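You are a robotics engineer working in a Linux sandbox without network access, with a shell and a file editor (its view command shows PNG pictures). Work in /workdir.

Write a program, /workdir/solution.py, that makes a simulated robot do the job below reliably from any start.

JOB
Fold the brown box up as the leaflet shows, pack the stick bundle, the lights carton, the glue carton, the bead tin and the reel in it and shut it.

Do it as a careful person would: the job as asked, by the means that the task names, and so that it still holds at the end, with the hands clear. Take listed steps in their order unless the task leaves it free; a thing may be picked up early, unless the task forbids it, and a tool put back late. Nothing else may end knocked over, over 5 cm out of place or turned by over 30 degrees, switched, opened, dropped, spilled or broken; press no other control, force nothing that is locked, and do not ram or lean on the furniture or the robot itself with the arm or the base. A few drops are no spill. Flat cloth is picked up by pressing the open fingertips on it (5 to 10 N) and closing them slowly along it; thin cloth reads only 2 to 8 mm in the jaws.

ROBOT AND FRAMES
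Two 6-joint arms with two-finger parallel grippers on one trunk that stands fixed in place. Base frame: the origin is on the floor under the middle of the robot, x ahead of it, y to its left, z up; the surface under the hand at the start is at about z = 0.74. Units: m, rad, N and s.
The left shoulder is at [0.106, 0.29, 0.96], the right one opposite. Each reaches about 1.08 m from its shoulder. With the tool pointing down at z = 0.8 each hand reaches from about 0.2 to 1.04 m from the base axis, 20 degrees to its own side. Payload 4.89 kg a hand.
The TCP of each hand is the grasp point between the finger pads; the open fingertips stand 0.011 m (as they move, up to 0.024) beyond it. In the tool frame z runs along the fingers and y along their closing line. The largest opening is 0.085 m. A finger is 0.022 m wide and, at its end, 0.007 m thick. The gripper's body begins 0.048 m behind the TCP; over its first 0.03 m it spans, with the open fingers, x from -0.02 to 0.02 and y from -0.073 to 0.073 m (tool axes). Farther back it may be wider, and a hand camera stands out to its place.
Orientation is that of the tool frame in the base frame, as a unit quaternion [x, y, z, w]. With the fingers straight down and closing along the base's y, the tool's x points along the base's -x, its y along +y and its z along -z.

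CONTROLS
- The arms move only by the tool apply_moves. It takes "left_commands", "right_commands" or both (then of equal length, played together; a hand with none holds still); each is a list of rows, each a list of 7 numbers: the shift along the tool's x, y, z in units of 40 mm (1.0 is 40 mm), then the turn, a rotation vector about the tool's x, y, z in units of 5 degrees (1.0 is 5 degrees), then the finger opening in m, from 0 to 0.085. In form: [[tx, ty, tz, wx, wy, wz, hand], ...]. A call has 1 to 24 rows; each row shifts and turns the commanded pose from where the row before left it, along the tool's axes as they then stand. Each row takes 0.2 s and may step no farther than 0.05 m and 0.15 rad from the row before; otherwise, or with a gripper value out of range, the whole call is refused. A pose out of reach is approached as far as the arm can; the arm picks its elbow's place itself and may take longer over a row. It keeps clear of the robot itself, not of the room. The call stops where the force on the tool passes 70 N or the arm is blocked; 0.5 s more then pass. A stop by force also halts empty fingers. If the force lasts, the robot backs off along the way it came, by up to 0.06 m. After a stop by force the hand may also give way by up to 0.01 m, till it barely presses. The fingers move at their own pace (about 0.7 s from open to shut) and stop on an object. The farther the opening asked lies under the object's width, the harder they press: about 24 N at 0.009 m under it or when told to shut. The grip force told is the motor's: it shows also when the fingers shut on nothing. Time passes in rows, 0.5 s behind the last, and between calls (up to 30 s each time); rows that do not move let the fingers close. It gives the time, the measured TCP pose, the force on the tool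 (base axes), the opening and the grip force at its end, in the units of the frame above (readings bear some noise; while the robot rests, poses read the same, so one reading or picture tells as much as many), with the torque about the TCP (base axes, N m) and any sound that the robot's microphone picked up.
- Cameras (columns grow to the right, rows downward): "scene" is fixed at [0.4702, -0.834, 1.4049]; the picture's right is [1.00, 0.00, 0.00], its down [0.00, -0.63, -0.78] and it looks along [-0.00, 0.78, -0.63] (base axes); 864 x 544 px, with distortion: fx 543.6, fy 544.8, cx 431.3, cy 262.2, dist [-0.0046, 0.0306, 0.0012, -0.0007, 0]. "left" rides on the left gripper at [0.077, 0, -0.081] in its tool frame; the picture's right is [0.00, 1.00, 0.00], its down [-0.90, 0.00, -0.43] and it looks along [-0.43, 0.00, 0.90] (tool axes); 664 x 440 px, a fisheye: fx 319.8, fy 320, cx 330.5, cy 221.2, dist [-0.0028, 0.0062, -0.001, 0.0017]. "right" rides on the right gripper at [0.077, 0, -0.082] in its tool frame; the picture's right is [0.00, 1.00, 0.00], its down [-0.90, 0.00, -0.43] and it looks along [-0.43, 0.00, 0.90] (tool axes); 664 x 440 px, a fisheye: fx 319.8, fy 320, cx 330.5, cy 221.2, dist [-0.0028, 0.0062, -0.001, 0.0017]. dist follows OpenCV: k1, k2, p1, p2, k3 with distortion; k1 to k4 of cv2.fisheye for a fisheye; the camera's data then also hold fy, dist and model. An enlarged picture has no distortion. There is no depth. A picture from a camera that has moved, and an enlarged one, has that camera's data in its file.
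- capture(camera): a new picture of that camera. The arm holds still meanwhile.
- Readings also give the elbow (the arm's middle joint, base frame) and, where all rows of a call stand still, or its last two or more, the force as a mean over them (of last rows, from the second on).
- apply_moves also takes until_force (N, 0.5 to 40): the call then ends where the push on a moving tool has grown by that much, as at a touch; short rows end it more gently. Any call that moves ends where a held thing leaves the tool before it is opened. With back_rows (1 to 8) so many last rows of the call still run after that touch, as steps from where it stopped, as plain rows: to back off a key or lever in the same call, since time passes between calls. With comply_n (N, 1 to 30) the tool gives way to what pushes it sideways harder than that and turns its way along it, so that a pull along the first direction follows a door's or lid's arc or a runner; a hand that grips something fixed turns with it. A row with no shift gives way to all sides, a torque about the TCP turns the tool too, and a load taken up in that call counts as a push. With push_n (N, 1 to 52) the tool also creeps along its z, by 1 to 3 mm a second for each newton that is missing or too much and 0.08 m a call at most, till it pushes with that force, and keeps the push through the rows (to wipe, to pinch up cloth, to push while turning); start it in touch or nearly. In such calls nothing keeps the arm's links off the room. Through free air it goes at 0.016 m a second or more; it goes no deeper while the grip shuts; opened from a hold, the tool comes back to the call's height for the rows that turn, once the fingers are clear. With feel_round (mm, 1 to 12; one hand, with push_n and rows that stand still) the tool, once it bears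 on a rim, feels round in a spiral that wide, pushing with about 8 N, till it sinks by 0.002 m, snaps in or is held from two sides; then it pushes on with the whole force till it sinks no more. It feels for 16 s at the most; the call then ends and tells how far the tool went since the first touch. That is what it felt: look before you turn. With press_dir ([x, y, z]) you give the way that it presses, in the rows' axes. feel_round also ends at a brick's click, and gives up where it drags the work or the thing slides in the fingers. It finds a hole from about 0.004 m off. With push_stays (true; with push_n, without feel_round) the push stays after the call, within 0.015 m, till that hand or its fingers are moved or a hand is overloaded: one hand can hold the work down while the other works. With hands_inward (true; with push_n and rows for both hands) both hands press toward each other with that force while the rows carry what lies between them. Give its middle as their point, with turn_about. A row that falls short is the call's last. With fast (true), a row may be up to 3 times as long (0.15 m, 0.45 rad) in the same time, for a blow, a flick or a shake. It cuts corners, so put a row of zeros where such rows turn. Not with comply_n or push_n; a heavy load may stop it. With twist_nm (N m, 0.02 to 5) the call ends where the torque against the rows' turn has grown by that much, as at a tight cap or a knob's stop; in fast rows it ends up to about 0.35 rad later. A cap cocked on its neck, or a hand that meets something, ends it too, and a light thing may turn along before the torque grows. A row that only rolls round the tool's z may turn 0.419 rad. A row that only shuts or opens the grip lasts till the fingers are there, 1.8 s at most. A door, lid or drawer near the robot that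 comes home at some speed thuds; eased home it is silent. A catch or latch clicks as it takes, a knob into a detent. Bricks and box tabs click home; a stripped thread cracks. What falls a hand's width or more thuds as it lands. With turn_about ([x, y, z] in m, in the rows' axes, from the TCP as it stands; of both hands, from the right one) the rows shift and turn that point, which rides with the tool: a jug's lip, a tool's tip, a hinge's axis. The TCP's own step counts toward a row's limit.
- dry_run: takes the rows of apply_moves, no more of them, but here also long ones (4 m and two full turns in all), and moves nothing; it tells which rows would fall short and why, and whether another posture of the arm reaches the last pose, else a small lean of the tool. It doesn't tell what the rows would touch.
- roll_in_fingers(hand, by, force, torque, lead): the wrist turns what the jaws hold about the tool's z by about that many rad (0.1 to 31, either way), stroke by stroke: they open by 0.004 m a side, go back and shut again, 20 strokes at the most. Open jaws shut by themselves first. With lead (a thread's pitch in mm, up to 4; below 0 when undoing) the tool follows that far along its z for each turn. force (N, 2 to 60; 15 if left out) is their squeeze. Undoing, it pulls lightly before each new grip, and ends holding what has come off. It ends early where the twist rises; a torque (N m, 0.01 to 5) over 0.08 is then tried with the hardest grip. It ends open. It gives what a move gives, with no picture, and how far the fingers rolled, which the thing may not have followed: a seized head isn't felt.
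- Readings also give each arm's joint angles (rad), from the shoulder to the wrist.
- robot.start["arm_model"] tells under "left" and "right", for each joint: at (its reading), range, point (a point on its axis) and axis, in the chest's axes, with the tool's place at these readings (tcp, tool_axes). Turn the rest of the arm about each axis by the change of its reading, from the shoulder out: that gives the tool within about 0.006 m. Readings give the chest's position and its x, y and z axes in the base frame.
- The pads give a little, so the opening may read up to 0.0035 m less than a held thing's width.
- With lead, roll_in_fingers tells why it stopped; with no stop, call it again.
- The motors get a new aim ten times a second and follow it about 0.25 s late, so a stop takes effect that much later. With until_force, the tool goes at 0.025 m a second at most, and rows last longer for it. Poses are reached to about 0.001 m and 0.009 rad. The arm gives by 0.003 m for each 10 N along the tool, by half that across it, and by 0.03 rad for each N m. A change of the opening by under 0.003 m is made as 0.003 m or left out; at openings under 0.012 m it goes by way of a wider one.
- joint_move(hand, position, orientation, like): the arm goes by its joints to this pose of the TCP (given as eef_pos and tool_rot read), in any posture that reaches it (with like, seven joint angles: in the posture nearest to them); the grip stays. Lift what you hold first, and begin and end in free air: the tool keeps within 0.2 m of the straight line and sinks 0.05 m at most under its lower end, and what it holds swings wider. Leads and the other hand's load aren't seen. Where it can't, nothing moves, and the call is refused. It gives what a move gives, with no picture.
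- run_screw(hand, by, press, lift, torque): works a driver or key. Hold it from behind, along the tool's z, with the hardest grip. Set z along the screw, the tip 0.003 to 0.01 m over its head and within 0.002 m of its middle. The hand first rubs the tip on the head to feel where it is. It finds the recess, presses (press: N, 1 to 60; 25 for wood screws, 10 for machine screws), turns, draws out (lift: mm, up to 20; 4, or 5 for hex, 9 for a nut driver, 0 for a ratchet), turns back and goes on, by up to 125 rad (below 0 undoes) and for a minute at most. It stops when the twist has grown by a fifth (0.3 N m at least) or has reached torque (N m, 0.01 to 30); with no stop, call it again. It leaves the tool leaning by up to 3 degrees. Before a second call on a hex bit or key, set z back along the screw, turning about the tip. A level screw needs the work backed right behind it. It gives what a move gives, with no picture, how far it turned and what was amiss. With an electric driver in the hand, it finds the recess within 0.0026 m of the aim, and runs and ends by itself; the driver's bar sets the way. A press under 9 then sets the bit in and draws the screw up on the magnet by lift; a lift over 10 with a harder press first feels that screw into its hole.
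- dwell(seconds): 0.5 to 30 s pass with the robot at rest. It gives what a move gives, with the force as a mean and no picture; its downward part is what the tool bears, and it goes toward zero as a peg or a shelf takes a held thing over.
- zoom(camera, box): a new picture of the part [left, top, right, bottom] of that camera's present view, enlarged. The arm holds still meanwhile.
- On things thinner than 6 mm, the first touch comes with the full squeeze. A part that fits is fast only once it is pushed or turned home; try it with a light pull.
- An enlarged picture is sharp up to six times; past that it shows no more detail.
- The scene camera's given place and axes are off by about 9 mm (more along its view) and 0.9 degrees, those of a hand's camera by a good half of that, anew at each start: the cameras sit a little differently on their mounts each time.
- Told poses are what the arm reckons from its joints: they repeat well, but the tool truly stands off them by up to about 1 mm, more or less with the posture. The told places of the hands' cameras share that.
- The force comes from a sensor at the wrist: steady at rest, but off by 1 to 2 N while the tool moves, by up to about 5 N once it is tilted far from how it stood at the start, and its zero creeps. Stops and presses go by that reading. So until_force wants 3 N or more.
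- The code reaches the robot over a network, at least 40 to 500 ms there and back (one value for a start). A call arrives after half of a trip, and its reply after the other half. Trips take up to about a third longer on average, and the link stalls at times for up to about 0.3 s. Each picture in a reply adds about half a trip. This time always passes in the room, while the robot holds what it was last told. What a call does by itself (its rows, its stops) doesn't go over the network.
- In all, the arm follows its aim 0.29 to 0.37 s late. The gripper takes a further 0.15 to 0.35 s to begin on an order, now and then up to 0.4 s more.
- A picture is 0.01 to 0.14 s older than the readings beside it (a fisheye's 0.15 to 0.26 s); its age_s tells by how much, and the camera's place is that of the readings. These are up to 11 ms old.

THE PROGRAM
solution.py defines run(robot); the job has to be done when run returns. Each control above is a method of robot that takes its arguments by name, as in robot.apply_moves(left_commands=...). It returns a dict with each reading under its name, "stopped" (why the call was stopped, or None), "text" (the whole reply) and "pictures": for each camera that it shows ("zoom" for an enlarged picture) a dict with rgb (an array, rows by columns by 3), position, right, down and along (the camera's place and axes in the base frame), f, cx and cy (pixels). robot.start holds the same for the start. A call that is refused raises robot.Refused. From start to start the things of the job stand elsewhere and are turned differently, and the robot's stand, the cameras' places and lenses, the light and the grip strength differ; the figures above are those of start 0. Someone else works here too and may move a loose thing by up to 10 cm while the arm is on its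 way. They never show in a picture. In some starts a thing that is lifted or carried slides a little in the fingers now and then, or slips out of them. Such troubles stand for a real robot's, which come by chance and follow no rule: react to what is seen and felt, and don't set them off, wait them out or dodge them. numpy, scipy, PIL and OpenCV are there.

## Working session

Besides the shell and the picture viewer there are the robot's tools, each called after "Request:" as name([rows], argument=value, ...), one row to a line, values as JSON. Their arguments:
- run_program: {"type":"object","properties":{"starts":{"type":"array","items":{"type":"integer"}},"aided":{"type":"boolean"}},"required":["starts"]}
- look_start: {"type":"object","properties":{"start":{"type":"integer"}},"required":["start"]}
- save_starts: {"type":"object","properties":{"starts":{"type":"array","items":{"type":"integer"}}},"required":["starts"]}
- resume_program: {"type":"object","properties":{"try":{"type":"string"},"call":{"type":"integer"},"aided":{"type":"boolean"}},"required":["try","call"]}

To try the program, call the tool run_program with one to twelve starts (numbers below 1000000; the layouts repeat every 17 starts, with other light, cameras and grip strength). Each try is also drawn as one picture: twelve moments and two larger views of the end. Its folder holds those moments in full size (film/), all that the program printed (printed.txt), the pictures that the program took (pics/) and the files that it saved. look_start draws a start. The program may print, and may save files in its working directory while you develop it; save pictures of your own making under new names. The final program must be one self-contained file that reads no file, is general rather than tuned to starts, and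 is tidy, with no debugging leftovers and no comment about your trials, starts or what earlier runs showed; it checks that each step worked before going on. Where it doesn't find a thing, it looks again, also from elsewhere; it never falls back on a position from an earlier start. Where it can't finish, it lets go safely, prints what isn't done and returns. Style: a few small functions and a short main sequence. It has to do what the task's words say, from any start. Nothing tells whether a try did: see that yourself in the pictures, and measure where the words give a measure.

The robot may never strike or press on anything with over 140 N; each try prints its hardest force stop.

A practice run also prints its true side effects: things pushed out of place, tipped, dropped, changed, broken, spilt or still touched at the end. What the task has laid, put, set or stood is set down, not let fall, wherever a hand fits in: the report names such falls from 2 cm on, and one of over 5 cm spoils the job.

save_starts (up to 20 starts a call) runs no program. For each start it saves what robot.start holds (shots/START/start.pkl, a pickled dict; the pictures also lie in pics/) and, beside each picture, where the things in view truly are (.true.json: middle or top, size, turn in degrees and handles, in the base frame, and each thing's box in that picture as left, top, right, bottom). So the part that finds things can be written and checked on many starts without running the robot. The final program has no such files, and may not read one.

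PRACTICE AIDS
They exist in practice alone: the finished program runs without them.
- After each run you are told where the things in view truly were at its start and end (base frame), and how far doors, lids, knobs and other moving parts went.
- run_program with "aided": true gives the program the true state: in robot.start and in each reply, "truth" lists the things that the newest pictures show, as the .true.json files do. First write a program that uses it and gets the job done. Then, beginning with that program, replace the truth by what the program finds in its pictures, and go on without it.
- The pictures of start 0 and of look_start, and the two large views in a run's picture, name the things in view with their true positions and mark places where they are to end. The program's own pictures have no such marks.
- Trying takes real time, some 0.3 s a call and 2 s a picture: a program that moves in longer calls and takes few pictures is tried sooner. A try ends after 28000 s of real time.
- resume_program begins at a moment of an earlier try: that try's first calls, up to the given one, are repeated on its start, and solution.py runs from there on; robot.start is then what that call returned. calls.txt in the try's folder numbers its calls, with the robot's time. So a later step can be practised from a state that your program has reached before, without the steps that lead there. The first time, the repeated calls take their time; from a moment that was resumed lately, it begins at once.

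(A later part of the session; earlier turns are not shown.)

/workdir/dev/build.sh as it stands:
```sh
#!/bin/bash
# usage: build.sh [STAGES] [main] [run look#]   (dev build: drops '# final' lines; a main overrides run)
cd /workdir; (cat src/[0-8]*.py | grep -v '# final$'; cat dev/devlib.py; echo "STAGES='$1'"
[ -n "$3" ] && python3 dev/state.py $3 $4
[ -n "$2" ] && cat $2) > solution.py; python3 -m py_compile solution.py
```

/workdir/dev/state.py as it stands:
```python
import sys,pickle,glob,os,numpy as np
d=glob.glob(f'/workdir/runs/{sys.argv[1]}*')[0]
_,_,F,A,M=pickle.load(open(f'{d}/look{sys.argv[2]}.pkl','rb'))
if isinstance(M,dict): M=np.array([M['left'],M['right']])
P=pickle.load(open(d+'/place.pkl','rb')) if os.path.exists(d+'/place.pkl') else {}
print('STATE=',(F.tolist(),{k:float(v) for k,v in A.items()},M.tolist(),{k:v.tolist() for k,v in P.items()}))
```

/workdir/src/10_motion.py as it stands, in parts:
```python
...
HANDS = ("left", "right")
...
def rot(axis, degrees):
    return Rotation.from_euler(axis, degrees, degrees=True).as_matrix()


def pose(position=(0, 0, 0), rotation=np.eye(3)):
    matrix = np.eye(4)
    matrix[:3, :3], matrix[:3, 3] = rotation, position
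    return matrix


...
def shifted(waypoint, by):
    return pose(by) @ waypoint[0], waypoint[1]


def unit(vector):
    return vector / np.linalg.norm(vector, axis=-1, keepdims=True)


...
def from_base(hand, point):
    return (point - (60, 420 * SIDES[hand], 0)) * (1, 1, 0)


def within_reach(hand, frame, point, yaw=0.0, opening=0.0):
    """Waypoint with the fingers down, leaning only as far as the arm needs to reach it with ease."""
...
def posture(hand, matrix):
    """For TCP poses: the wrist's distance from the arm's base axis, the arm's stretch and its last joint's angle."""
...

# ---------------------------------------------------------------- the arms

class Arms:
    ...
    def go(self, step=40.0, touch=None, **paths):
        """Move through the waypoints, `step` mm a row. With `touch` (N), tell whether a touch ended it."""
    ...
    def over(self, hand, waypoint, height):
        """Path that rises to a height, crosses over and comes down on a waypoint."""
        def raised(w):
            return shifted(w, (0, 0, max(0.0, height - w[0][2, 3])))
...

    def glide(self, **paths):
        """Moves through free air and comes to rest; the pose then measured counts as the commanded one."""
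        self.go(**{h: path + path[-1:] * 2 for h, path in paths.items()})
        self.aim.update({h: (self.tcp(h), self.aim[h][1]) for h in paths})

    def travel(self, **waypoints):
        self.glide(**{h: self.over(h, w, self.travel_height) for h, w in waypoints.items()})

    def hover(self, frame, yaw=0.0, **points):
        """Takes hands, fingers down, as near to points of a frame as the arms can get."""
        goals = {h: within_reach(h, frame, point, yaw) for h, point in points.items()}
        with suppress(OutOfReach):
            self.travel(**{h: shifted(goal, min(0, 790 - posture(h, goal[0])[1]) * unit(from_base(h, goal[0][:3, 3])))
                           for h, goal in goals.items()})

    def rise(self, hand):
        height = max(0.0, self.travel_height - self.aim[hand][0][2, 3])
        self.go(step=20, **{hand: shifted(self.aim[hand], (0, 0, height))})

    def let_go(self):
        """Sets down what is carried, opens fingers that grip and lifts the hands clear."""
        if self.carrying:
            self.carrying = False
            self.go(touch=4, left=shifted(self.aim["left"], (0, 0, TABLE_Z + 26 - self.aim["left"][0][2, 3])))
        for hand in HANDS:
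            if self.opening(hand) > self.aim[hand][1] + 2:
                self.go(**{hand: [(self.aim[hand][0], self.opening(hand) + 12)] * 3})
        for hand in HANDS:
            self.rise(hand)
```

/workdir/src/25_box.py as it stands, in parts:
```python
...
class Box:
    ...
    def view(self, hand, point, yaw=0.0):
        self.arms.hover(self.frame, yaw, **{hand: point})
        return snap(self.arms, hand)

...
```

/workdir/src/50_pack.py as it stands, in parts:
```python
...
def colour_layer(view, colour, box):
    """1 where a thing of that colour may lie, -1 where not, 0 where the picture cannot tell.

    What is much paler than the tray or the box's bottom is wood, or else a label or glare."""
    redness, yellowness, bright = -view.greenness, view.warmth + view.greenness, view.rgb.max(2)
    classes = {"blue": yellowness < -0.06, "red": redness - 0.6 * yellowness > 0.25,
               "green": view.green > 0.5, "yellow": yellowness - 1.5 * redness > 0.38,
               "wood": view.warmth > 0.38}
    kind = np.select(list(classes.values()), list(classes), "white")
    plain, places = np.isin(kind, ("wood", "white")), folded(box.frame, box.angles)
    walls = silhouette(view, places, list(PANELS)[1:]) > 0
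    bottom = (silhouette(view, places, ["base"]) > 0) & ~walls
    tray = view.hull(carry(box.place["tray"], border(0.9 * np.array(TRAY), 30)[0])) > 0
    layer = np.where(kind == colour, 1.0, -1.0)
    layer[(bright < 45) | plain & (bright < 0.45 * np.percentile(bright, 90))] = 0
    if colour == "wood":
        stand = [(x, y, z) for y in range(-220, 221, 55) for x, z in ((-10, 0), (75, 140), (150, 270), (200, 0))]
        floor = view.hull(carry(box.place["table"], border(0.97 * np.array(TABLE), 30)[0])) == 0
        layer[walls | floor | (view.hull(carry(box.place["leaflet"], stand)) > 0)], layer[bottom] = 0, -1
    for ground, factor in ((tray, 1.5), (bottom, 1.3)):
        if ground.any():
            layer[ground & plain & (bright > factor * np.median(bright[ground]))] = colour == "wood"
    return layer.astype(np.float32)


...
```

View /workdir/dev/m.png

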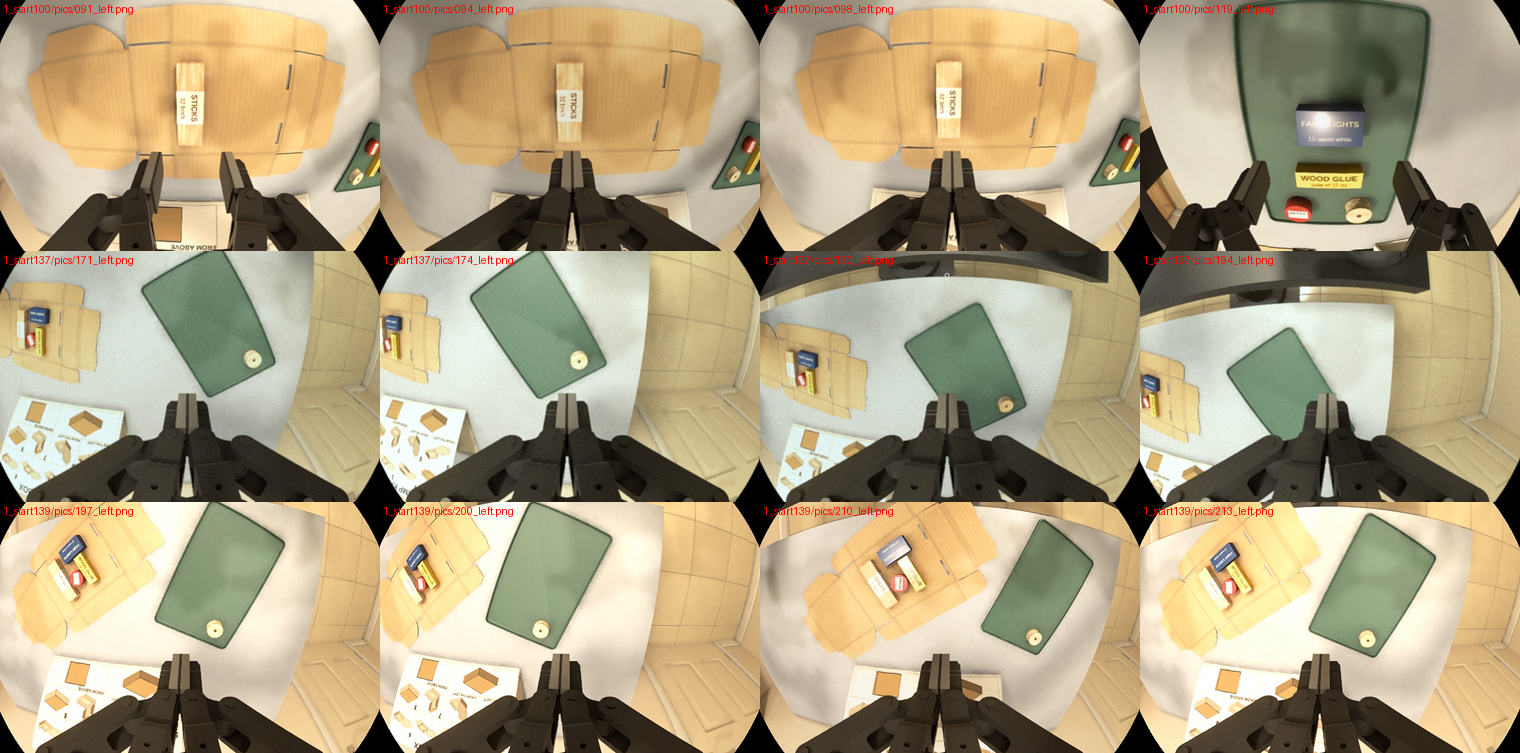

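```bash
cd /workdir && grep -h "set |" runs/048*/log.txt runs/051*/log.txt | sed 's/.*tip=\[\(.*\)\] F.*w=/\1 /' | awk '{print $3}' | sort -n | tr '\n' ' '; echo; grep -h "held#" runs/048*/log.txt runs/051*/log.txt | sed 's/.* err //' | awk -F'[, ]' '{print $3}' | sort -n | tr '\n' ' '
python3 - <<'EOF'
p='/workdir/src/10_motion.py'; s=open(p).read()
s=s.replace('''# ---------------------------------------------------------------- the arms
''','''def eased(hand, waypoint):
    """The waypoint, shifted level if the arm would be stretched out or come too near the other one."""
    other, point = HANDS[hand == "left"], waypoint[0][:3, 3]
    far, near = posture(hand, waypoint[0])[1] - 795, 335 - posture(other, waypoint[0])[0]
    return shifted(waypoint, max(near, 0) * unit(from_base(other, point)) - max(far, 0) * unit(from_base(hand, point)))


def climb(hand, waypoint, height):
    return [eased(hand, shifted(waypoint, (0, 0, part * max(0.0, height - waypoint[0][2, 3])))) for part in (0.5, 1)]


# ---------------------------------------------------------------- the arms
''')
old=s[s.index("        def raised(w):"):s.index("    def glide(")]
new='''        up, down = climb(hand, self.aim[hand], height), climb(hand, waypoint, height)[::-1]
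        (start, opening), (goal, _) = up[-1], down[0]
        half = Rotation.from_matrix(start[:3, :3].T @ goal[:3, :3]) ** 0.5
        middle = pose((start[:3, 3] + goal[:3, 3]) / 2, start[:3, :3] @ half.as_matrix())
        if abs(posture(hand, middle)[2] - (posture(hand, start)[2] + posture(hand, goal)[2]) / 2) > 90:
            middle = middle @ pose(rotation=rot("z", 180))
        return [*up, eased(hand, (middle, opening)), *down, waypoint]

'''
s=s.replace(old,new)
old=s[s.index("        goals = {h: within_reach(h, frame, point, yaw)"):s.index("    def let_go(")]
new='''        with suppress(OutOfReach):
            self.travel(**{h: eased(h, within_reach(h, frame, point, yaw)) for h, point in points.items()})

    def rise(self, hand):
        self.go(step=20, **{hand: climb(hand, self.aim[hand], self.travel_height)})

'''
s=s.replace(old,new); open(p,'w').write(s)
p='/workdir/src/50_pack.py'; s=open(p).read()
s=s.replace('''"green": view.green > 0.5,''','''"green": (redness < -0.05) & (yellowness < 0.45),''')
open(p,'w').write(s)
EOF
cd /workdir; dev/build.sh && echo built
```

```text
3.5 3.6 3.7 3.7 3.7 3.7 3.7 3.8 3.9 3.9 3.9 3.9 3.9 3.9 3.9 4. 4.1 4.1 4.1 4.1 4.1 4.2 4.2 4.2 4.2 4.2 4.3 4.3 4.3 4.3 4.3 4.3 4.3 4.3 4.3 4.3 4.3 4.3 4.4 4.4 4.4 4.4 4.4 4.4 4.4 4.5 4.5 4.5 4.5 4.5 4.6 4.6 4.7 4.7 4.8 4.9 4.9 5.1 6.3 7.5 
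-2.0 -1.7 -1.6 -1.5 -1.5 -1.4 -1.4 -1.3 -1.3 -1.3 -1.2 -1.2 -1.1 -1.1 -1.1 -1.0 -1.0 -1.0 -1.0 -1.0 -0.9 -0.9 -0.9 -0.9 -0.9 -0.9 -0.9 -0.8 -0.8 -0.8 -0.7 -0.7 -0.7 -0.7 -0.7 -0.6 -0.6 -0.6 -0.6 -0.5 -0.5 -0.5 -0.5 -0.4 -0.4 -0.4 -0.4 -0.4 -0.4 -0.4 -0.4 -0.3 -0.2 -0.2 -0.1 -0.1 -0.0 -0.0 -0.0 0.1 0.1 0.1 0.2 built
```

Request:
run_program(starts=[1,3,6,7,11,104,8,9], aided=true)

```text
start 1: the program ran to its end; ended at 1547 s after 567 calls; force stops 1, the hardest at 70 N; side effects: none; picture: runs/052_start1/film.png
truly, at the start (base frame, m): brown box middle [0.407, -0.21, 0.741], turned 165.0 degrees; stick bundle middle [0.338, 0.198, 0.754], turned 120.0 degrees; brown box inside top [0.407, -0.212, 0.743], turned 165.0 degrees; lights carton middle [0.401, 0.234, 0.754], turned 120.0 degrees; glue carton middle [0.458, 0.267, 0.753], turned 120.0 degrees; bead tin middle [0.537, 0.264, 0.753], turned 120.0 degrees; reel middle [0.495, 0.337, 0.754], turned 120.0 degrees; brown box leaflet middle [0.726, -0.197, 0.873], turned -94.0 degrees; brown box left front ear middle [0.539, -0.129, 0.741], turned to -0.0 degrees (shut 90.0, open 0.0); brown box left side middle [0.511, -0.238, 0.741], turned to -0.0 degrees (shut 90.0, open 0.0); brown box front wall middle [0.436, -0.102, 0.741], turned to -0.0 degrees (shut 90.0, open 0.0); brown box wall top middle [0.443, -0.074, 0.741], turned to -0.0 degrees (shut 90.0, open 0.0); brown box inner wall middle [0.451, -0.046, 0.741], turned to -0.0 degrees (shut 90.0, open 0.0); brown box left back ear middle [0.481, -0.346, 0.741], turned to 0.0 degrees (shut 90.0, open 0.0); brown box right front ear middle [0.333, -0.074, 0.741], turned to -0.0 degrees (shut 90.0, open 0.0); brown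 box back wall middle [0.378, -0.319, 0.741], turned to -0.0 degrees (shut 90.0, open 0.0)
truly, at the end (base frame, m): brown box middle [0.521, -0.063, 0.741], turned 164.0 degrees; stick bundle middle [0.503, -0.12, 0.753], turned 164.0 degrees; brown box inside top [0.521, -0.065, 0.743], turned 164.0 degrees; lights carton middle [0.477, -0.038, 0.753], turned 73.0 degrees; glue carton middle [0.544, -0.05, 0.752], turned 164.0 degrees; bead tin middle [0.536, -0.086, 0.752], turned 14.0 degrees; reel middle [0.555, -0.017, 0.753], turned 15.0 degrees; brown box back wall middle [0.496, -0.147, 0.767], turned to 87.6 degrees (shut 90.0, open 0.0); brown box wall top middle [0.545, 0.017, 0.792], turned to 92.9 degrees (shut 90.0, open 0.0); brown box right back ear middle [0.447, -0.128, 0.767], turned to 89.4 degrees (shut 90.0, open 0.0); brown box left back ear middle [0.549, -0.158, 0.767], turned to 89.4 degrees (shut 90.0, open 0.0); green picking tray middle [0.425, 0.248, 0.745], turned 120.0 degrees; brown box front wall middle [0.546, 0.02, 0.767], turned to 89.5 degrees (shut 90.0, open 0.0); brown box right front ear middle [0.495, 0.032, 0.767], turned to 89.6 degrees (shut 90.0, open 0.0); brown box inner wall middle [0.544, 0.013, 0.767], turned to 86.3 degrees (shut 90.0, open 0.0); brown box lid flap middle [0.543, 0.009, 0.767], turned to 85.8 degrees (shut 90.0, open 0.0)
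truly, parts that move: brown box left front ear turns from 90 (shut) to 0 (open) degrees: -0 at the start, -14.1 to 146 on the way, 89.6 at the end; brown box left side turns from 90 (shut) to 0 (open) degrees: -0 at the start, -0 to 141.4 on the way, 89.5 at the end; brown box front wall turns from 90 (shut) to 0 (open) degrees: -0 at the start, -0 to 92.8 on the way, 89.5 at the end; brown box wall top turns from 90 (shut) to 0 (open) degrees: -0 at the start, -0 to 96.6 on the way, 92.9 at the end; brown box inner wall turns from 90 (shut) to 0 (open) degrees: -0 at the start, -0 to 110.9 on the way, 86.3 at the end; brown box left back ear turns from 90 (shut) to 0 (open) degrees: 0 at the start, -14.1 to 147.3 on the way, 89.4 at the end; brown box right front ear turns from 90 (shut) to 0 (open) degrees: -0 at the start, -13.2 to 145 on the way, 89.6 at the end; brown box back wall turns from 90 (shut) to 0 (open) degrees: -0 at the start, -0 to 90.5 on the way, 87.6 at the end

start 3: the program ran to its end; ended at 1435 s after 524 calls; force stops 0; side effects: none; picture: runs/052_start3/film.png
truly, at the start (base frame, m): brown box middle [0.384, -0.048, 0.741], turned -150.0 degrees; stick bundle middle [0.342, 0.316, 0.754], turned 65.0 degrees; brown box inside top [0.385, -0.05, 0.743], turned -150.0 degrees; lights carton middle [0.407, 0.285, 0.754], turned 65.0 degrees; glue carton middle [0.467, 0.256, 0.753], turned 65.0 degrees; bead tin middle [0.509, 0.19, 0.753], turned 65.0 degrees; reel middle [0.545, 0.265, 0.754], turned 65.0 degrees; green picking tray middle [0.432, 0.273, 0.745], turned 65.0 degrees; brown box leaflet middle [0.752, -0.021, 0.873], turned -94.0 degrees; brown box left back ear middle [0.533, -0.092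, 0.741], turned to 0.0 degrees (shut 90.0, open 0.0); brown box left side middle [0.477, 0.005, 0.741], turned to -0.0 degrees (shut 90.0, open 0.0); brown box left lid wing middle [0.579, -0.193, 0.741], turned to 0.0 degrees (shut 90.0, open 0.0); brown box back wall middle [0.44, -0.146, 0.741], turned to -0.0 degrees (shut 90.0, open 0.0); brown box left front ear middle [0.421, 0.103, 0.741], turned to -0.0 degrees (shut 90.0, open 0.0); brown box lid middle [0.493, -0.238, 0.741], turned to 0.0 degrees (shut 90.0, open 0.0); brown box front wall middle [0.328, 0.049, 0.741], turned to -0.0 degrees (shut 90.0, open 0.0)
truly, at the end (base frame, m): brown box middle [0.447, -0.157, 0.741], turned -148.0 degrees; stick bundle middle [0.477, -0.208, 0.753], turned 32.0 degrees; brown box inside top [0.448, -0.159, 0.743], turned -148.0 degrees; lights carton middle [0.403, -0.169, 0.753], turned -58.0 degrees; glue carton middle [0.454, -0.131, 0.752], turned 31.0 degrees; bead tin middle [0.474, -0.159, 0.752], turned 36.0 degrees; reel middle [0.435, -0.101, 0.753], turned 6.0 degrees; brown box back wall middle [0.493, -0.232, 0.767], turned to 87.7 degrees (shut 90.0, open 0.0); brown box wall top middle [0.403, -0.086, 0.792], turned to 92.1 degrees (shut 90.0, open 0.0); brown box right back ear middle [0.445, -0.256, 0.767], turned to 89.5 degrees (shut 90.0, open 0.0); brown box left back ear middle [0.536, -0.201, 0.767], turned to 89.5 degrees (shut 90.0, open 0.0); brown box front wall middle [0.401, -0.083, 0.767], turned to 89.5 degrees (shut 90.0, open 0.0); brown box right front ear middle [0.358, -0.114, 0.767], turned to 89.6 degrees (shut 90.0, open 0.0); brown box inner wall middle [0.405, -0.09, 0.767], turned to 87.1 degrees (shut 90.0, open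 0.0); brown box lid flap middle [0.407, -0.093, 0.766], turned to 85.3 degrees (shut 90.0, open 0.0); brown box lid middle [0.45, -0.163, 0.79], turned to 94.4 degrees (shut 90.0, open 0.0)
truly, parts that move: brown box left back ear turns from 90 (shut) to 0 (open) degrees: 0 at the start, -11.8 to 147 on the way, 89.5 at the end; brown box left side turns from 90 (shut) to 0 (open) degrees: -0 at the start, -0 to 140.3 on the way, 89.6 at the end; brown box left lid wing turns from 90 (shut) to 0 (open) degrees: 0 at the start, 0 to 157.5 on the way, 93.7 at the end; brown box back wall turns from 90 (shut) to 0 (open) degrees: -0 at the start, -0 to 90.5 on the way, 87.7 at the end; brown box left front ear turns from 90 (shut) to 0 (open) degrees: -0 at the start, -11.8 to 145.3 on the way, 89.6 at the end; brown box lid turns from 90 (shut) to 0 (open) degrees: 0 at the start, -0.2 to 94.4 on the way, 94.4 at the end; brown box front wall turns from 90 (shut) to 0 (open) degrees: -0 at the start, -0 to 92.3 on the way, 89.5 at the end; brown box lid flap turns from 90 (shut) to 0 (open) degrees: 0 at the start, 0 to 97.9 on the way, 85.3 at the end

start 6: the program ran to its end; ended at 1557 s after 631 calls; force stops 2, the hardest at 70 N; side effects: none; picture: runs/052_start6/film.png
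truly, at the start (base frame, m): brown box middle [0.327, -0.29, 0.741], turned 175.0 degrees; stick bundle middle [0.464, -0.006, 0.754], turned -160.0 degrees; brown box inside top [0.327, -0.291, 0.743], turned 175.0 degrees; lights carton middle [0.439, 0.062, 0.754], turned -160.0 degrees; glue carton middle [0.417, 0.124, 0.753], turned -160.0 degrees; bead tin middle [0.433, 0.201, 0.753], turned -160.0 degrees; reel middle [0.354, 0.172, 0.754], turned -160.0 degrees; brown box leaflet middle [0.707, -0.156, 0.873], turned -94.0 degrees; green picking tray middle [0.43, 0.088, 0.745], turned -160.0 degrees; brown box left front ear middle [0.444, -0.187, 0.741], turned to -0.0 degrees (shut 90.0, open 0.0); brown box left side middle [0.434, -0.299, 0.741], turned to -0.0 degrees (shut 90.0, open 0.0); brown box left back ear middle [0.424, -0.41, 0.741], turned to 0.0 degrees (shut 90.0, open 0.0)
truly, at the end (base frame, m): brown box middle [0.506, -0.196, 0.741], turned 171.0 degrees; stick bundle middle [0.497, -0.254, 0.753], turned 171.0 degrees; brown box inside top [0.506, -0.197, 0.743], turned 171.0 degrees; lights carton middle [0.463, -0.178, 0.753], turned -97.0 degrees; glue carton middle [0.528, -0.181, 0.752], turned 171.0 degrees; bead tin middle [0.526, -0.216, 0.752], turned 101.0 degrees; reel middle [0.535, -0.146, 0.753], turned 101.0 degrees; green picking tray middle [0.43, 0.088, 0.745], turned -160.0 degrees; brown box back wall middle [0.493, -0.282, 0.767], turned to 87.6 degrees (shut 90.0, open 0.0); brown box wall top middle [0.518, -0.113, 0.792], turned to 92.1 degrees (shut 90.0, open 0.0); brown box right back ear middle [0.441, -0.27, 0.767], turned to 89.4 degrees (shut 90.0, open 0.0); brown box left back ear middle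 [0.546, -0.286, 0.767], turned to 89.4 degrees (shut 90.0, open 0.0); brown box front wall middle [0.519, -0.11, 0.767], turned to 89.4 degrees (shut 90.0, open 0.0); brown box right front ear middle [0.467, -0.105, 0.767], turned to 89.6 degrees (shut 90.0, open 0.0); brown box inner wall middle [0.518, -0.117, 0.767], turned to 87.1 degrees (shut 90.0, open 0.0); brown box lid flap middle [0.517, -0.121, 0.767], turned to 85.8 degrees (shut 90.0, open 0.0)
truly, parts that move: brown box left front ear turns from 90 (shut) to 0 (open) degrees: -0 at the start, -14.2 to 146.4 on the way, 89.6 at the end; brown box left side turns from 90 (shut) to 0 (open) degrees: -0 at the start, -0 to 141.4 on the way, 89.5 at the end; brown box left back ear turns from 90 (shut) to 0 (open) degrees: 0 at the start, -14.2 to 147.2 on the way, 89.4 at the end; brown box lid flap turns from 90 (shut) to 0 (open) degrees: 0 at the start, 0 to 97.5 on the way, 85.8 at the end; brown box lid turns from 90 (shut) to 0 (open) degrees: 0 at the start, -0.2 to 94 on the way, 94 at the end; brown box right lid wing turns from 90 (shut) to 0 (open) degrees: 0 at the start, 0 to 156.8 on the way, 93.3 at the end; brown box inner wall turns from 90 (shut) to 0 (open) degrees: -0 at the start, -0 to 119.3 on the way, 87.1 at the end; brown box left lid wing turns from 90 (shut) to 0 (open) degrees: 0 at the start, 0 to 159 on the way, 94.5 at the end

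start 7: the program ran to its end; ended at 1545 s after 636 calls; force stops 0; side effects: none; picture: runs/052_start7/film.png
truly, at the start (base frame, m): brown box middle [0.427, -0.198, 0.741], turned 177.0 degrees; stick bundle middle [0.511, 0.184, 0.754], turned -166.0 degrees; brown box inside top [0.427, -0.2, 0.743], turned 177.0 degrees; lights carton middle [0.493, 0.253, 0.754], turned -166.0 degrees; glue carton middle [0.477, 0.317, 0.753], turned -166.0 degrees; bead tin middle [0.501, 0.393, 0.753], turned -166.0 degrees; reel middle [0.419, 0.372, 0.754], turned -166.0 degrees; brown box leaflet middle [0.681, -0.151, 0.873], turned -79.0 degrees; brown box left front ear middle [0.54, -0.091, 0.741], turned to -0.0 degrees (shut 90.0, open 0.0); brown box left side middle [0.534, -0.204, 0.741], turned to -0.0 degrees (shut 90.0, open 0.0); green picking tray middle [0.486, 0.281, 0.745], turned -166.0 degrees; brown box front wall middle [0.433, -0.086, 0.741], turned to -0.0 degrees (shut 90.0, open 0.0); brown box wall top middle [0.435, -0.057, 0.741], turned to -0.0 degrees (shut 90.0, open 0.0); brown box inner wall middle [0.436, -0.029, 0.741], turned to -0.0 degrees (shut 90.0, open 0.0); brown box left back ear middle [0.529, -0.315, 0.741], turned to 0.0 degrees (shut 90.0, open 0.0); brown box back wall middle [0.422, -0.31, 0.741], turned to -0.0 degrees (shut 90.0, open 0.0)
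truly, at the end (base frame, m): brown box middle [0.405, -0.005, 0.741], turned -171.0 degrees; stick bundle middle [0.413, -0.063, 0.753], turned -171.0 degrees; brown box inside top [0.405, -0.006, 0.743], turned -171.0 degrees; lights carton middle [0.36, 0.001, 0.753], turned 100.0 degrees; glue carton middle [0.419, 0.017, 0.752], turned -171.0 degrees; bead tin middle [0.428, -0.017, 0.752], turned 113.0 degrees; reel middle [0.415, 0.053, 0.753], turned 113.0 degrees; brown box back wall middle [0.419, -0.091, 0.767], turned to 87.7 degrees (shut 90.0, open 0.0); green picking tray middle [0.486, 0.281, 0.745], turned -166.0 degrees; brown box wall top middle [0.391, 0.078, 0.792], turned to 92.1 degrees (shut 90.0, open 0.0); brown box right back ear middle [0.366, -0.096, 0.767], turned to 89.5 degrees (shut 90.0, open 0.0); brown box left back ear middle [0.47, -0.079, 0.767], turned to 89.4 degrees (shut 90.0, open 0.0); brown box front wall middle [0.391, 0.081, 0.767], turned to 89.5 degrees (shut 90.0, open 0.0); brown box right front ear middle [0.34, 0.069, 0.767], turned to 89.6 degrees (shut 90.0, open 0.0); brown box inner wall middle [0.392, 0.074, 0.767], turned to 87.1 degrees (shut 90.0, open 0.0); brown box leaflet middle [0.681, -0.151, 0.873], turned -79.0 degrees
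truly, parts that move: brown box left front ear turns from 90 (shut) to 0 (open) degrees: -0 at the start, -13.4 to 145.7 on the way, 89.6 at the end; brown box left side turns from 90 (shut) to 0 (open) degrees: -0 at the start, -0 to 141 on the way, 89.6 at the end; brown box front wall turns from 90 (shut) to 0 (open) degrees: -0 at the start, -0 to 92.8 on the way, 89.5 at the end; brown box wall top turns from 90 (shut) to 0 (open) degrees: -0 at the start, -0 to 94.8 on the way, 92.1 at the end; brown box inner wall turns from 90 (shut) to 0 (open) degrees: -0 at the start, -0 to 121.6 on the way, 87.1 at the end; brown box left back ear turns from 90 (shut) to 0 (open) degrees: 0 at the start, -13.4 to 146.5 on the way, 89.4 at the end; brown box back wall turns from 90 (shut) to 0 (open) degrees: -0 at the start, -0 to 90.5 on the way, 87.7 at the end; brown box lid flap turns from 90 (shut) to 0 (open) degrees: 0 at the start, 0 to 97.5 on the way, 85.5 at the end

start 11: the program ran to its end; ended at 1368 s after 539 calls; force stops 0; side effects: none; picture: runs/052_start11/film.png
truly, at the start (base frame, m): brown box middle [0.834, -0.206, 0.741], turned -151.0 degrees; stick bundle middle [0.489, 0.216, 0.754], turned 39.0 degrees; brown box inside top [0.834, -0.208, 0.743], turned -151.0 degrees; lights carton middle [0.534, 0.16, 0.754], turned 39.0 degrees; glue carton middle [0.575, 0.109, 0.753], turned 39.0 degrees; bead tin middle [0.585, 0.03, 0.753], turned 39.0 degrees; reel middle [0.65, 0.083, 0.754], turned 39.0 degrees; brown box right front ear middle [0.686, -0.159, 0.741], turned to -0.0 degrees (shut 90.0, open 0.0); green picking tray middle [0.551, 0.139, 0.745], turned 39.0 degrees; brown box right side middle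 [0.74, -0.258, 0.741], turned to -0.0 degrees (shut 90.0, open 0.0); brown box inner wall middle [0.752, -0.058, 0.741], turned to -0.0 degrees (shut 90.0, open 0.0); brown box wall top middle [0.766, -0.082, 0.741], turned to -0.0 degrees (shut 90.0, open 0.0); brown box front wall middle [0.78, -0.108, 0.741], turned to -0.0 degrees (shut 90.0, open 0.0)
truly, at the end (base frame, m): brown box middle [0.61, -0.126, 0.741], turned -143.0 degrees; stick bundle middle [0.489, 0.216, 0.754], turned 39.0 degrees; brown box inside top [0.611, -0.127, 0.743], turned -143.0 degrees; lights carton middle [0.534, 0.16, 0.754], turned 39.0 degrees; glue carton middle [0.575, 0.109, 0.753], turned 39.0 degrees; bead tin middle [0.585, 0.03, 0.753], turned 39.0 degrees; reel middle [0.65, 0.083, 0.754], turned 39.0 degrees; brown box wall top middle [0.56, -0.059, 0.792], turned to 92.2 degrees (shut 90.0, open 0.0); brown box left back ear middle [0.704, -0.162, 0.767], turned to 86.0 degrees (shut 90.0, open 0.0); brown box right back ear middle [0.619, -0.226, 0.767], turned to 85.8 degrees (shut 90.0, open 0.0); brown box left side middle [0.676, -0.077, 0.767], turned to 89.4 degrees (shut 90.0, open 0.0); brown box right side middle [0.545, -0.175, 0.767], turned to 89.4 degrees (shut 90.0, open 0.0); brown box inner wall middle [0.563, -0.062, 0.767], turned to 87.0 degrees (shut 90.0, open 0.0); brown box front wall middle [0.558, -0.057, 0.767], turned to 89.5 degrees (shut 90.0, open 0.0); brown box back wall middle [0.678, -0.216, 0.744], turned to 5.0 degrees (shut 90.0, open 0.0); green picking tray middle [0.551, 0.139, 0.745], turned 39.0 degrees
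truly, parts that move: brown box right front ear turns from 90 (shut) to 0 (open) degrees: -0 at the start, -13.9 to 146.6 on the way, 89.6 at the end; brown box right side turns from 90 (shut) to 0 (open) degrees: -0 at the start, -0 to 141.3 on the way, 89.4 at the end; brown box inner wall turns from 90 (shut) to 0 (open) degrees: -0 at the start, -0 to 115 on the way, 87 at the end; brown box wall top turns from 90 (shut) to 0 (open) degrees: -0 at the start, -0 to 94.2 on the way, 92.2 at the end; brown box front wall turns from 90 (shut) to 0 (open) degrees: -0 at the start, -0 to 92.9 on the way, 89.5 at the end; brown box lid flap turns from 90 (shut) to 0 (open) degrees: 0 at the start, 0 to 2.6 on the way, 1.2 at the end; brown box lid turns from 90 (shut) to 0 (open) degrees: 0 at the start, -0.1 to 15.9 on the way, 0.6 at the end; brown box right lid wing turns from 90 (shut) to 0 (open) degrees: 0 at the start, 0 to 0.5 on the way, 0.4 at the end
Not done: folding ('wing', 1), and all that follows (the box could not be made out)

start 104: the program ran to its end; ended at 1475 s after 529 calls; force stops 1, the hardest at 70 N; side effects: none; picture: runs/052_start104/film.png
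truly, at the start (base frame, m): brown box middle [0.466, -0.19, 0.741], turned 164.0 degrees; stick bundle middle [0.431, 0.213, 0.754], turned 69.0 degrees; brown box inside top [0.465, -0.191, 0.743], turned 164.0 degrees; lights carton middle [0.498, 0.187, 0.754], turned 69.0 degrees; glue carton middle [0.559, 0.163, 0.753], turned 69.0 degrees; bead tin middle [0.606, 0.1, 0.753], turned 69.0 degrees; reel middle [0.637, 0.178, 0.754], turned 69.0 degrees; green picking tray middle [0.524, 0.177, 0.745], turned 69.0 degrees; brown box left front ear middle [0.6, -0.111, 0.741], turned to -0.0 degrees (shut 90.0, open 0.0); brown box leaflet middle [0.776, -0.243, 0.873], turned -98.0 degrees; brown box left side middle [0.569, -0.219, 0.741], turned to -0.0 degrees (shut 90.0, open 0.0); brown box front wall middle [0.497, -0.082, 0.741], turned to -0.0 degrees (shut 90.0, open 0.0); brown box wall top middle [0.505, -0.054, 0.741], turned to -0.0 degrees (shut 90.0, open 0.0); brown box inner wall middle [0.513, -0.027, 0.741], turned to -0.0 degrees (shut 90.0, open 0.0); brown box left back ear middle [0.538, -0.327, 0.741], turned to 0.0 degrees (shut 90.0, open 0.0); brown box right front ear middle [0.394, -0.052, 0.741], turned to -0.0 degrees (shut 90.0, open 0.0)
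truly, at the end (base frame, m): brown box middle [0.549, -0.191, 0.741], turned 164.0 degrees; stick bundle middle [0.531, -0.247, 0.753], turned -16.0 degrees; brown box inside top [0.549, -0.193, 0.743], turned 164.0 degrees; lights carton middle [0.509, -0.166, 0.753], turned 73.0 degrees; glue carton middle [0.572, -0.177, 0.752], turned -16.0 degrees; bead tin middle [0.568, -0.211, 0.752], turned -38.0 degrees; reel middle [0.586, -0.143, 0.753], turned -38.0 degrees; green picking tray middle [0.524, 0.177, 0.745], turned 69.0 degrees; brown box back wall middle [0.525, -0.275, 0.767], turned to 87.6 degrees (shut 90.0, open 0.0); brown box wall top middle [0.573, -0.111, 0.792], turned to 92.4 degrees (shut 90.0, open 0.0); brown box right back ear middle [0.475, -0.256, 0.767], turned to 89.4 degrees (shut 90.0, open 0.0); brown box left back ear middle [0.577, -0.286, 0.767], turned to 89.4 degrees (shut 90.0, open 0.0); brown box front wall middle [0.574, -0.108, 0.767], turned to 89.5 degrees (shut 90.0, open 0.0); brown box right front ear middle [0.523, -0.096, 0.767], turned to 89.6 degrees (shut 90.0, open 0.0); brown box inner wall middle [0.572, -0.115, 0.767], turned to 86.8 degrees (shut 90.0, open 0.0); brown box lid flap middle [0.571, -0.119, 0.767], turned to 85.7 degrees (shut 90.0, open 0.0)
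truly, parts that move: brown box left front ear turns from 90 (shut) to 0 (open) degrees: -0 at the start, -11.4 to 147 on the way, 89.6 at the end; brown box left side turns from 90 (shut) to 0 (open) degrees: -0 at the start, -0 to 140.1 on the way, 89.5 at the end; brown box front wall turns from 90 (shut) to 0 (open) degrees: -0 at the start, -0 to 93 on the way, 89.5 at the end; brown box wall top turns from 90 (shut) to 0 (open) degrees: -0 at the start, -0 to 95.3 on the way, 92.4 at the end; brown box inner wall turns from 90 (shut) to 0 (open) degrees: -0 at the start, -0 to 121 on the way, 86.8 at the end; brown box left back ear turns from 90 (shut) to 0 (open) degrees: 0 at the start, -11.4 to 147.8 on the way, 89.4 at the end; brown box right front ear turns from 90 (shut) to 0 (open) degrees: -0 at the start, -12.1 to 145.5 on the way, 89.6 at the end; brown box lid flap turns from 90 (shut) to 0 (open) degrees: 0 at the start, 0 to 96.8 on the way, 85.7 at the end

start 8: the program ran to its end; ended at 1530 s after 539 calls; force stops 0; side effects: none; picture: runs/052_start8/film.png
truly, at the start (base frame, m): brown box middle [0.409, -0.099, 0.741], turned 174.0 degrees; stick bundle middle [0.314, 0.197, 0.754], turned 103.0 degrees; brown box inside top [0.409, -0.101, 0.743], turned 174.0 degrees; lights carton middle [0.384, 0.213, 0.754], turned 103.0 degrees; glue carton middle [0.448, 0.228, 0.753], turned 103.0 degrees; bead tin middle [0.523, 0.202, 0.753], turned 103.0 degrees; reel middle [0.504, 0.284, 0.754], turned 103.0 degrees; brown box leaflet middle [0.75, -0.083, 0.873], turned -78.0 degrees; brown box left front ear middle [0.527, 0.002, 0.741], turned to -0.0 degrees (shut 90.0, open 0.0); brown box left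 side middle [0.516, -0.11, 0.741], turned to -0.0 degrees (shut 90.0, open 0.0); brown box front wall middle [0.421, 0.013, 0.741], turned to -0.0 degrees (shut 90.0, open 0.0); brown box wall top middle [0.423, 0.041, 0.741], turned to -0.0 degrees (shut 90.0, open 0.0); brown box inner wall middle [0.426, 0.07, 0.741], turned to -0.0 degrees (shut 90.0, open 0.0); brown box left back ear middle [0.504, -0.221, 0.741], turned to 0.0 degrees (shut 90.0, open 0.0); brown box back wall middle [0.398, -0.211, 0.741], turned to -0.0 degrees (shut 90.0, open 0.0); brown box right front ear middle [0.314, 0.024, 0.741], turned to -0.0 degrees (shut 90.0, open 0.0)
truly, at the end (base frame, m): brown box middle [0.503, -0.108, 0.741], turned 173.0 degrees; stick bundle middle [0.497, -0.165, 0.753], turned -7.0 degrees; brown box inside top [0.503, -0.11, 0.743], turned 173.0 degrees; lights carton middle [0.458, -0.089, 0.753], turned 83.0 degrees; glue carton middle [0.526, -0.092, 0.752], turned -7.0 degrees; bead tin middle [0.523, -0.127, 0.752], turned 5.0 degrees; reel middle [0.529, -0.056, 0.753], turned 6.0 degrees; green picking tray middle [0.411, 0.219, 0.745], turned 103.0 degrees; brown box back wall middle [0.493, -0.195, 0.767], turned to 87.7 degrees (shut 90.0, open 0.0); brown box wall top middle [0.513, -0.025, 0.792], turned to 92.4 degrees (shut 90.0, open 0.0); brown box right back ear middle [0.441, -0.185, 0.767], turned to 89.4 degrees (shut 90.0, open 0.0); brown box left back ear middle [0.546, -0.197, 0.767], turned to 89.4 degrees (shut 90.0, open 0.0); brown box front wall middle [0.514, -0.022, 0.767], turned to 89.5 degrees (shut 90.0, open 0.0); brown box right front ear middle [0.461, -0.019, 0.767], turned to 89.6 degrees (shut 90.0, open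 0.0); brown box inner wall middle [0.513, -0.029, 0.767], turned to 86.8 degrees (shut 90.0, open 0.0); brown box lid flap middle [0.512, -0.033, 0.766], turned to 85.6 degrees (shut 90.0, open 0.0)
truly, parts that move: brown box left front ear turns from 90 (shut) to 0 (open) degrees: -0 at the start, -12.9 to 145.4 on the way, 89.6 at the end; brown box left side turns from 90 (shut) to 0 (open) degrees: -0 at the start, -0 to 140.8 on the way, 89.6 at the end; brown box front wall turns from 90 (shut) to 0 (open) degrees: -0 at the start, -0 to 92.8 on the way, 89.5 at the end; brown box wall top turns from 90 (shut) to 0 (open) degrees: -0 at the start, -0 to 95.1 on the way, 92.4 at the end; brown box inner wall turns from 90 (shut) to 0 (open) degrees: -0 at the start, -0 to 121 on the way, 86.8 at the end; brown box left back ear turns from 90 (shut) to 0 (open) degrees: 0 at the start, -12.9 to 145.2 on the way, 89.4 at the end; brown box back wall turns from 90 (shut) to 0 (open) degrees: -0 at the start, -0 to 90.5 on the way, 87.7 at the end; brown box right front ear turns from 90 (shut) to 0 (open) degrees: -0 at the start, -11.8 to 146.9 on the way, 89.6 at the end

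start 9: the program ran to its end; ended at 1345 s after 556 calls; force stops 0; side effects: none; picture: runs/052_start9/film.png
truly, at the start (base frame, m): brown box middle [0.539, -0.273, 0.741], turned 158.0 degrees; stick bundle middle [0.581, 0.115, 0.754], turned -150.0 degrees; brown box inside top [0.538, -0.274, 0.743], turned 158.0 degrees; lights carton middle [0.546, 0.178, 0.754], turned -150.0 degrees; glue carton middle [0.513, 0.235, 0.753], turned -150.0 degrees; bead tin middle [0.516, 0.314, 0.753], turned -150.0 degrees; reel middle [0.443, 0.272, 0.754], turned -150.0 degrees; brown box front wall middle [0.58, -0.168, 0.741], turned to -0.0 degrees (shut 90.0, open 0.0); brown box wall top middle [0.591, -0.141, 0.741], turned to -0.0 degrees (shut 90.0, open 0.0); brown box right front ear middle [0.481, -0.129, 0.741], turned to -0.0 degrees (shut 90.0, open 0.0); brown box inner wall middle [0.601, -0.115, 0.741], turned to -0.0 degrees (shut 90.0, open 0.0); brown box right side middle [0.439, -0.233, 0.741], turned to -0.0 degrees (shut 90.0, open 0.0); green picking tray middle [0.532, 0.202, 0.745], turned -150.0 degrees; brown box left front ear middle [0.68, -0.207, 0.741], turned to -0.0 degrees (shut 90.0, open 0.0); brown box left side middle [0.638, -0.312, 0.741], turned to -0.0 degrees (shut 90.0, open 0.0); brown box back wall middle [0.497, -0.377, 0.741], turned to -0.0 degrees (shut 90.0, open 0.0)
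truly, at the end (base frame, m): brown box middle [0.575, -0.222, 0.741], turned 160.0 degrees; stick bundle middle [0.554, -0.28, 0.753], turned 161.0 degrees; brown box inside top [0.575, -0.224, 0.743], turned 160.0 degrees; lights carton middle [0.534, -0.197, 0.753], turned -110.0 degrees; glue carton middle [0.599, -0.213, 0.752], turned 160.0 degrees; bead tin middle [0.589, -0.247, 0.752], turned 101.0 degrees; reel middle [0.611, -0.179, 0.753], turned 100.0 degrees; brown box wall top middle [0.603, -0.144, 0.792], turned to 92.6 degrees (shut 90.0, open 0.0); brown box back wall middle [0.546, -0.305, 0.767], turned to 87.7 degrees (shut 90.0, open 0.0); brown box right back ear middle [0.497, -0.283, 0.767], turned to 89.4 degrees (shut 90.0, open 0.0); brown box left back ear middle [0.597, -0.319, 0.767], turned to 89.4 degrees (shut 90.0, open 0.0); brown box front wall middle [0.604, -0.14, 0.767], turned to 89.5 degrees (shut 90.0, open 0.0); brown box right front ear middle [0.554, -0.126, 0.767], turned to 89.6 degrees (shut 90.0, open 0.0); brown box inner wall middle [0.602, -0.147, 0.767], turned to 86.6 degrees (shut 90.0, open 0.0); green picking tray middle [0.532, 0.202, 0.745], turned -150.0 degrees; brown box lid flap middle [0.6, -0.151, 0.766], turned to 85.6 degrees (shut 90.0, open 0.0)
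truly, parts that move: brown box front wall turns from 90 (shut) to 0 (open) degrees: -0 at the start, -0 to 92.6 on the way, 89.5 at the end; brown box wall top turns from 90 (shut) to 0 (open) degrees: -0 at the start, -0 to 95.2 on the way, 92.6 at the end; brown box right front ear turns from 90 (shut) to 0 (open) degrees: -0 at the start, -14.3 to 147.7 on the way, 89.6 at the end; brown box inner wall turns from 90 (shut) to 0 (open) degrees: -0 at the start, -0 to 121.6 on the way, 86.6 at the end; brown box right side turns from 90 (shut) to 0 (open) degrees: -0 at the start, -0 to 141.5 on the way, 89.6 at the end; brown box left front ear turns from 90 (shut) to 0 (open) degrees: -0 at the start, -14.3 to 148 on the way, 89.6 at the end; brown box left side turns from 90 (shut) to 0 (open) degrees: -0 at the start, -0 to 141.5 on the way, 89.6 at the end; brown box back wall turns from 90 (shut) to 0 (open) degrees: -0 at the start, -0 to 90.5 on the way, 87.7 at the end
```

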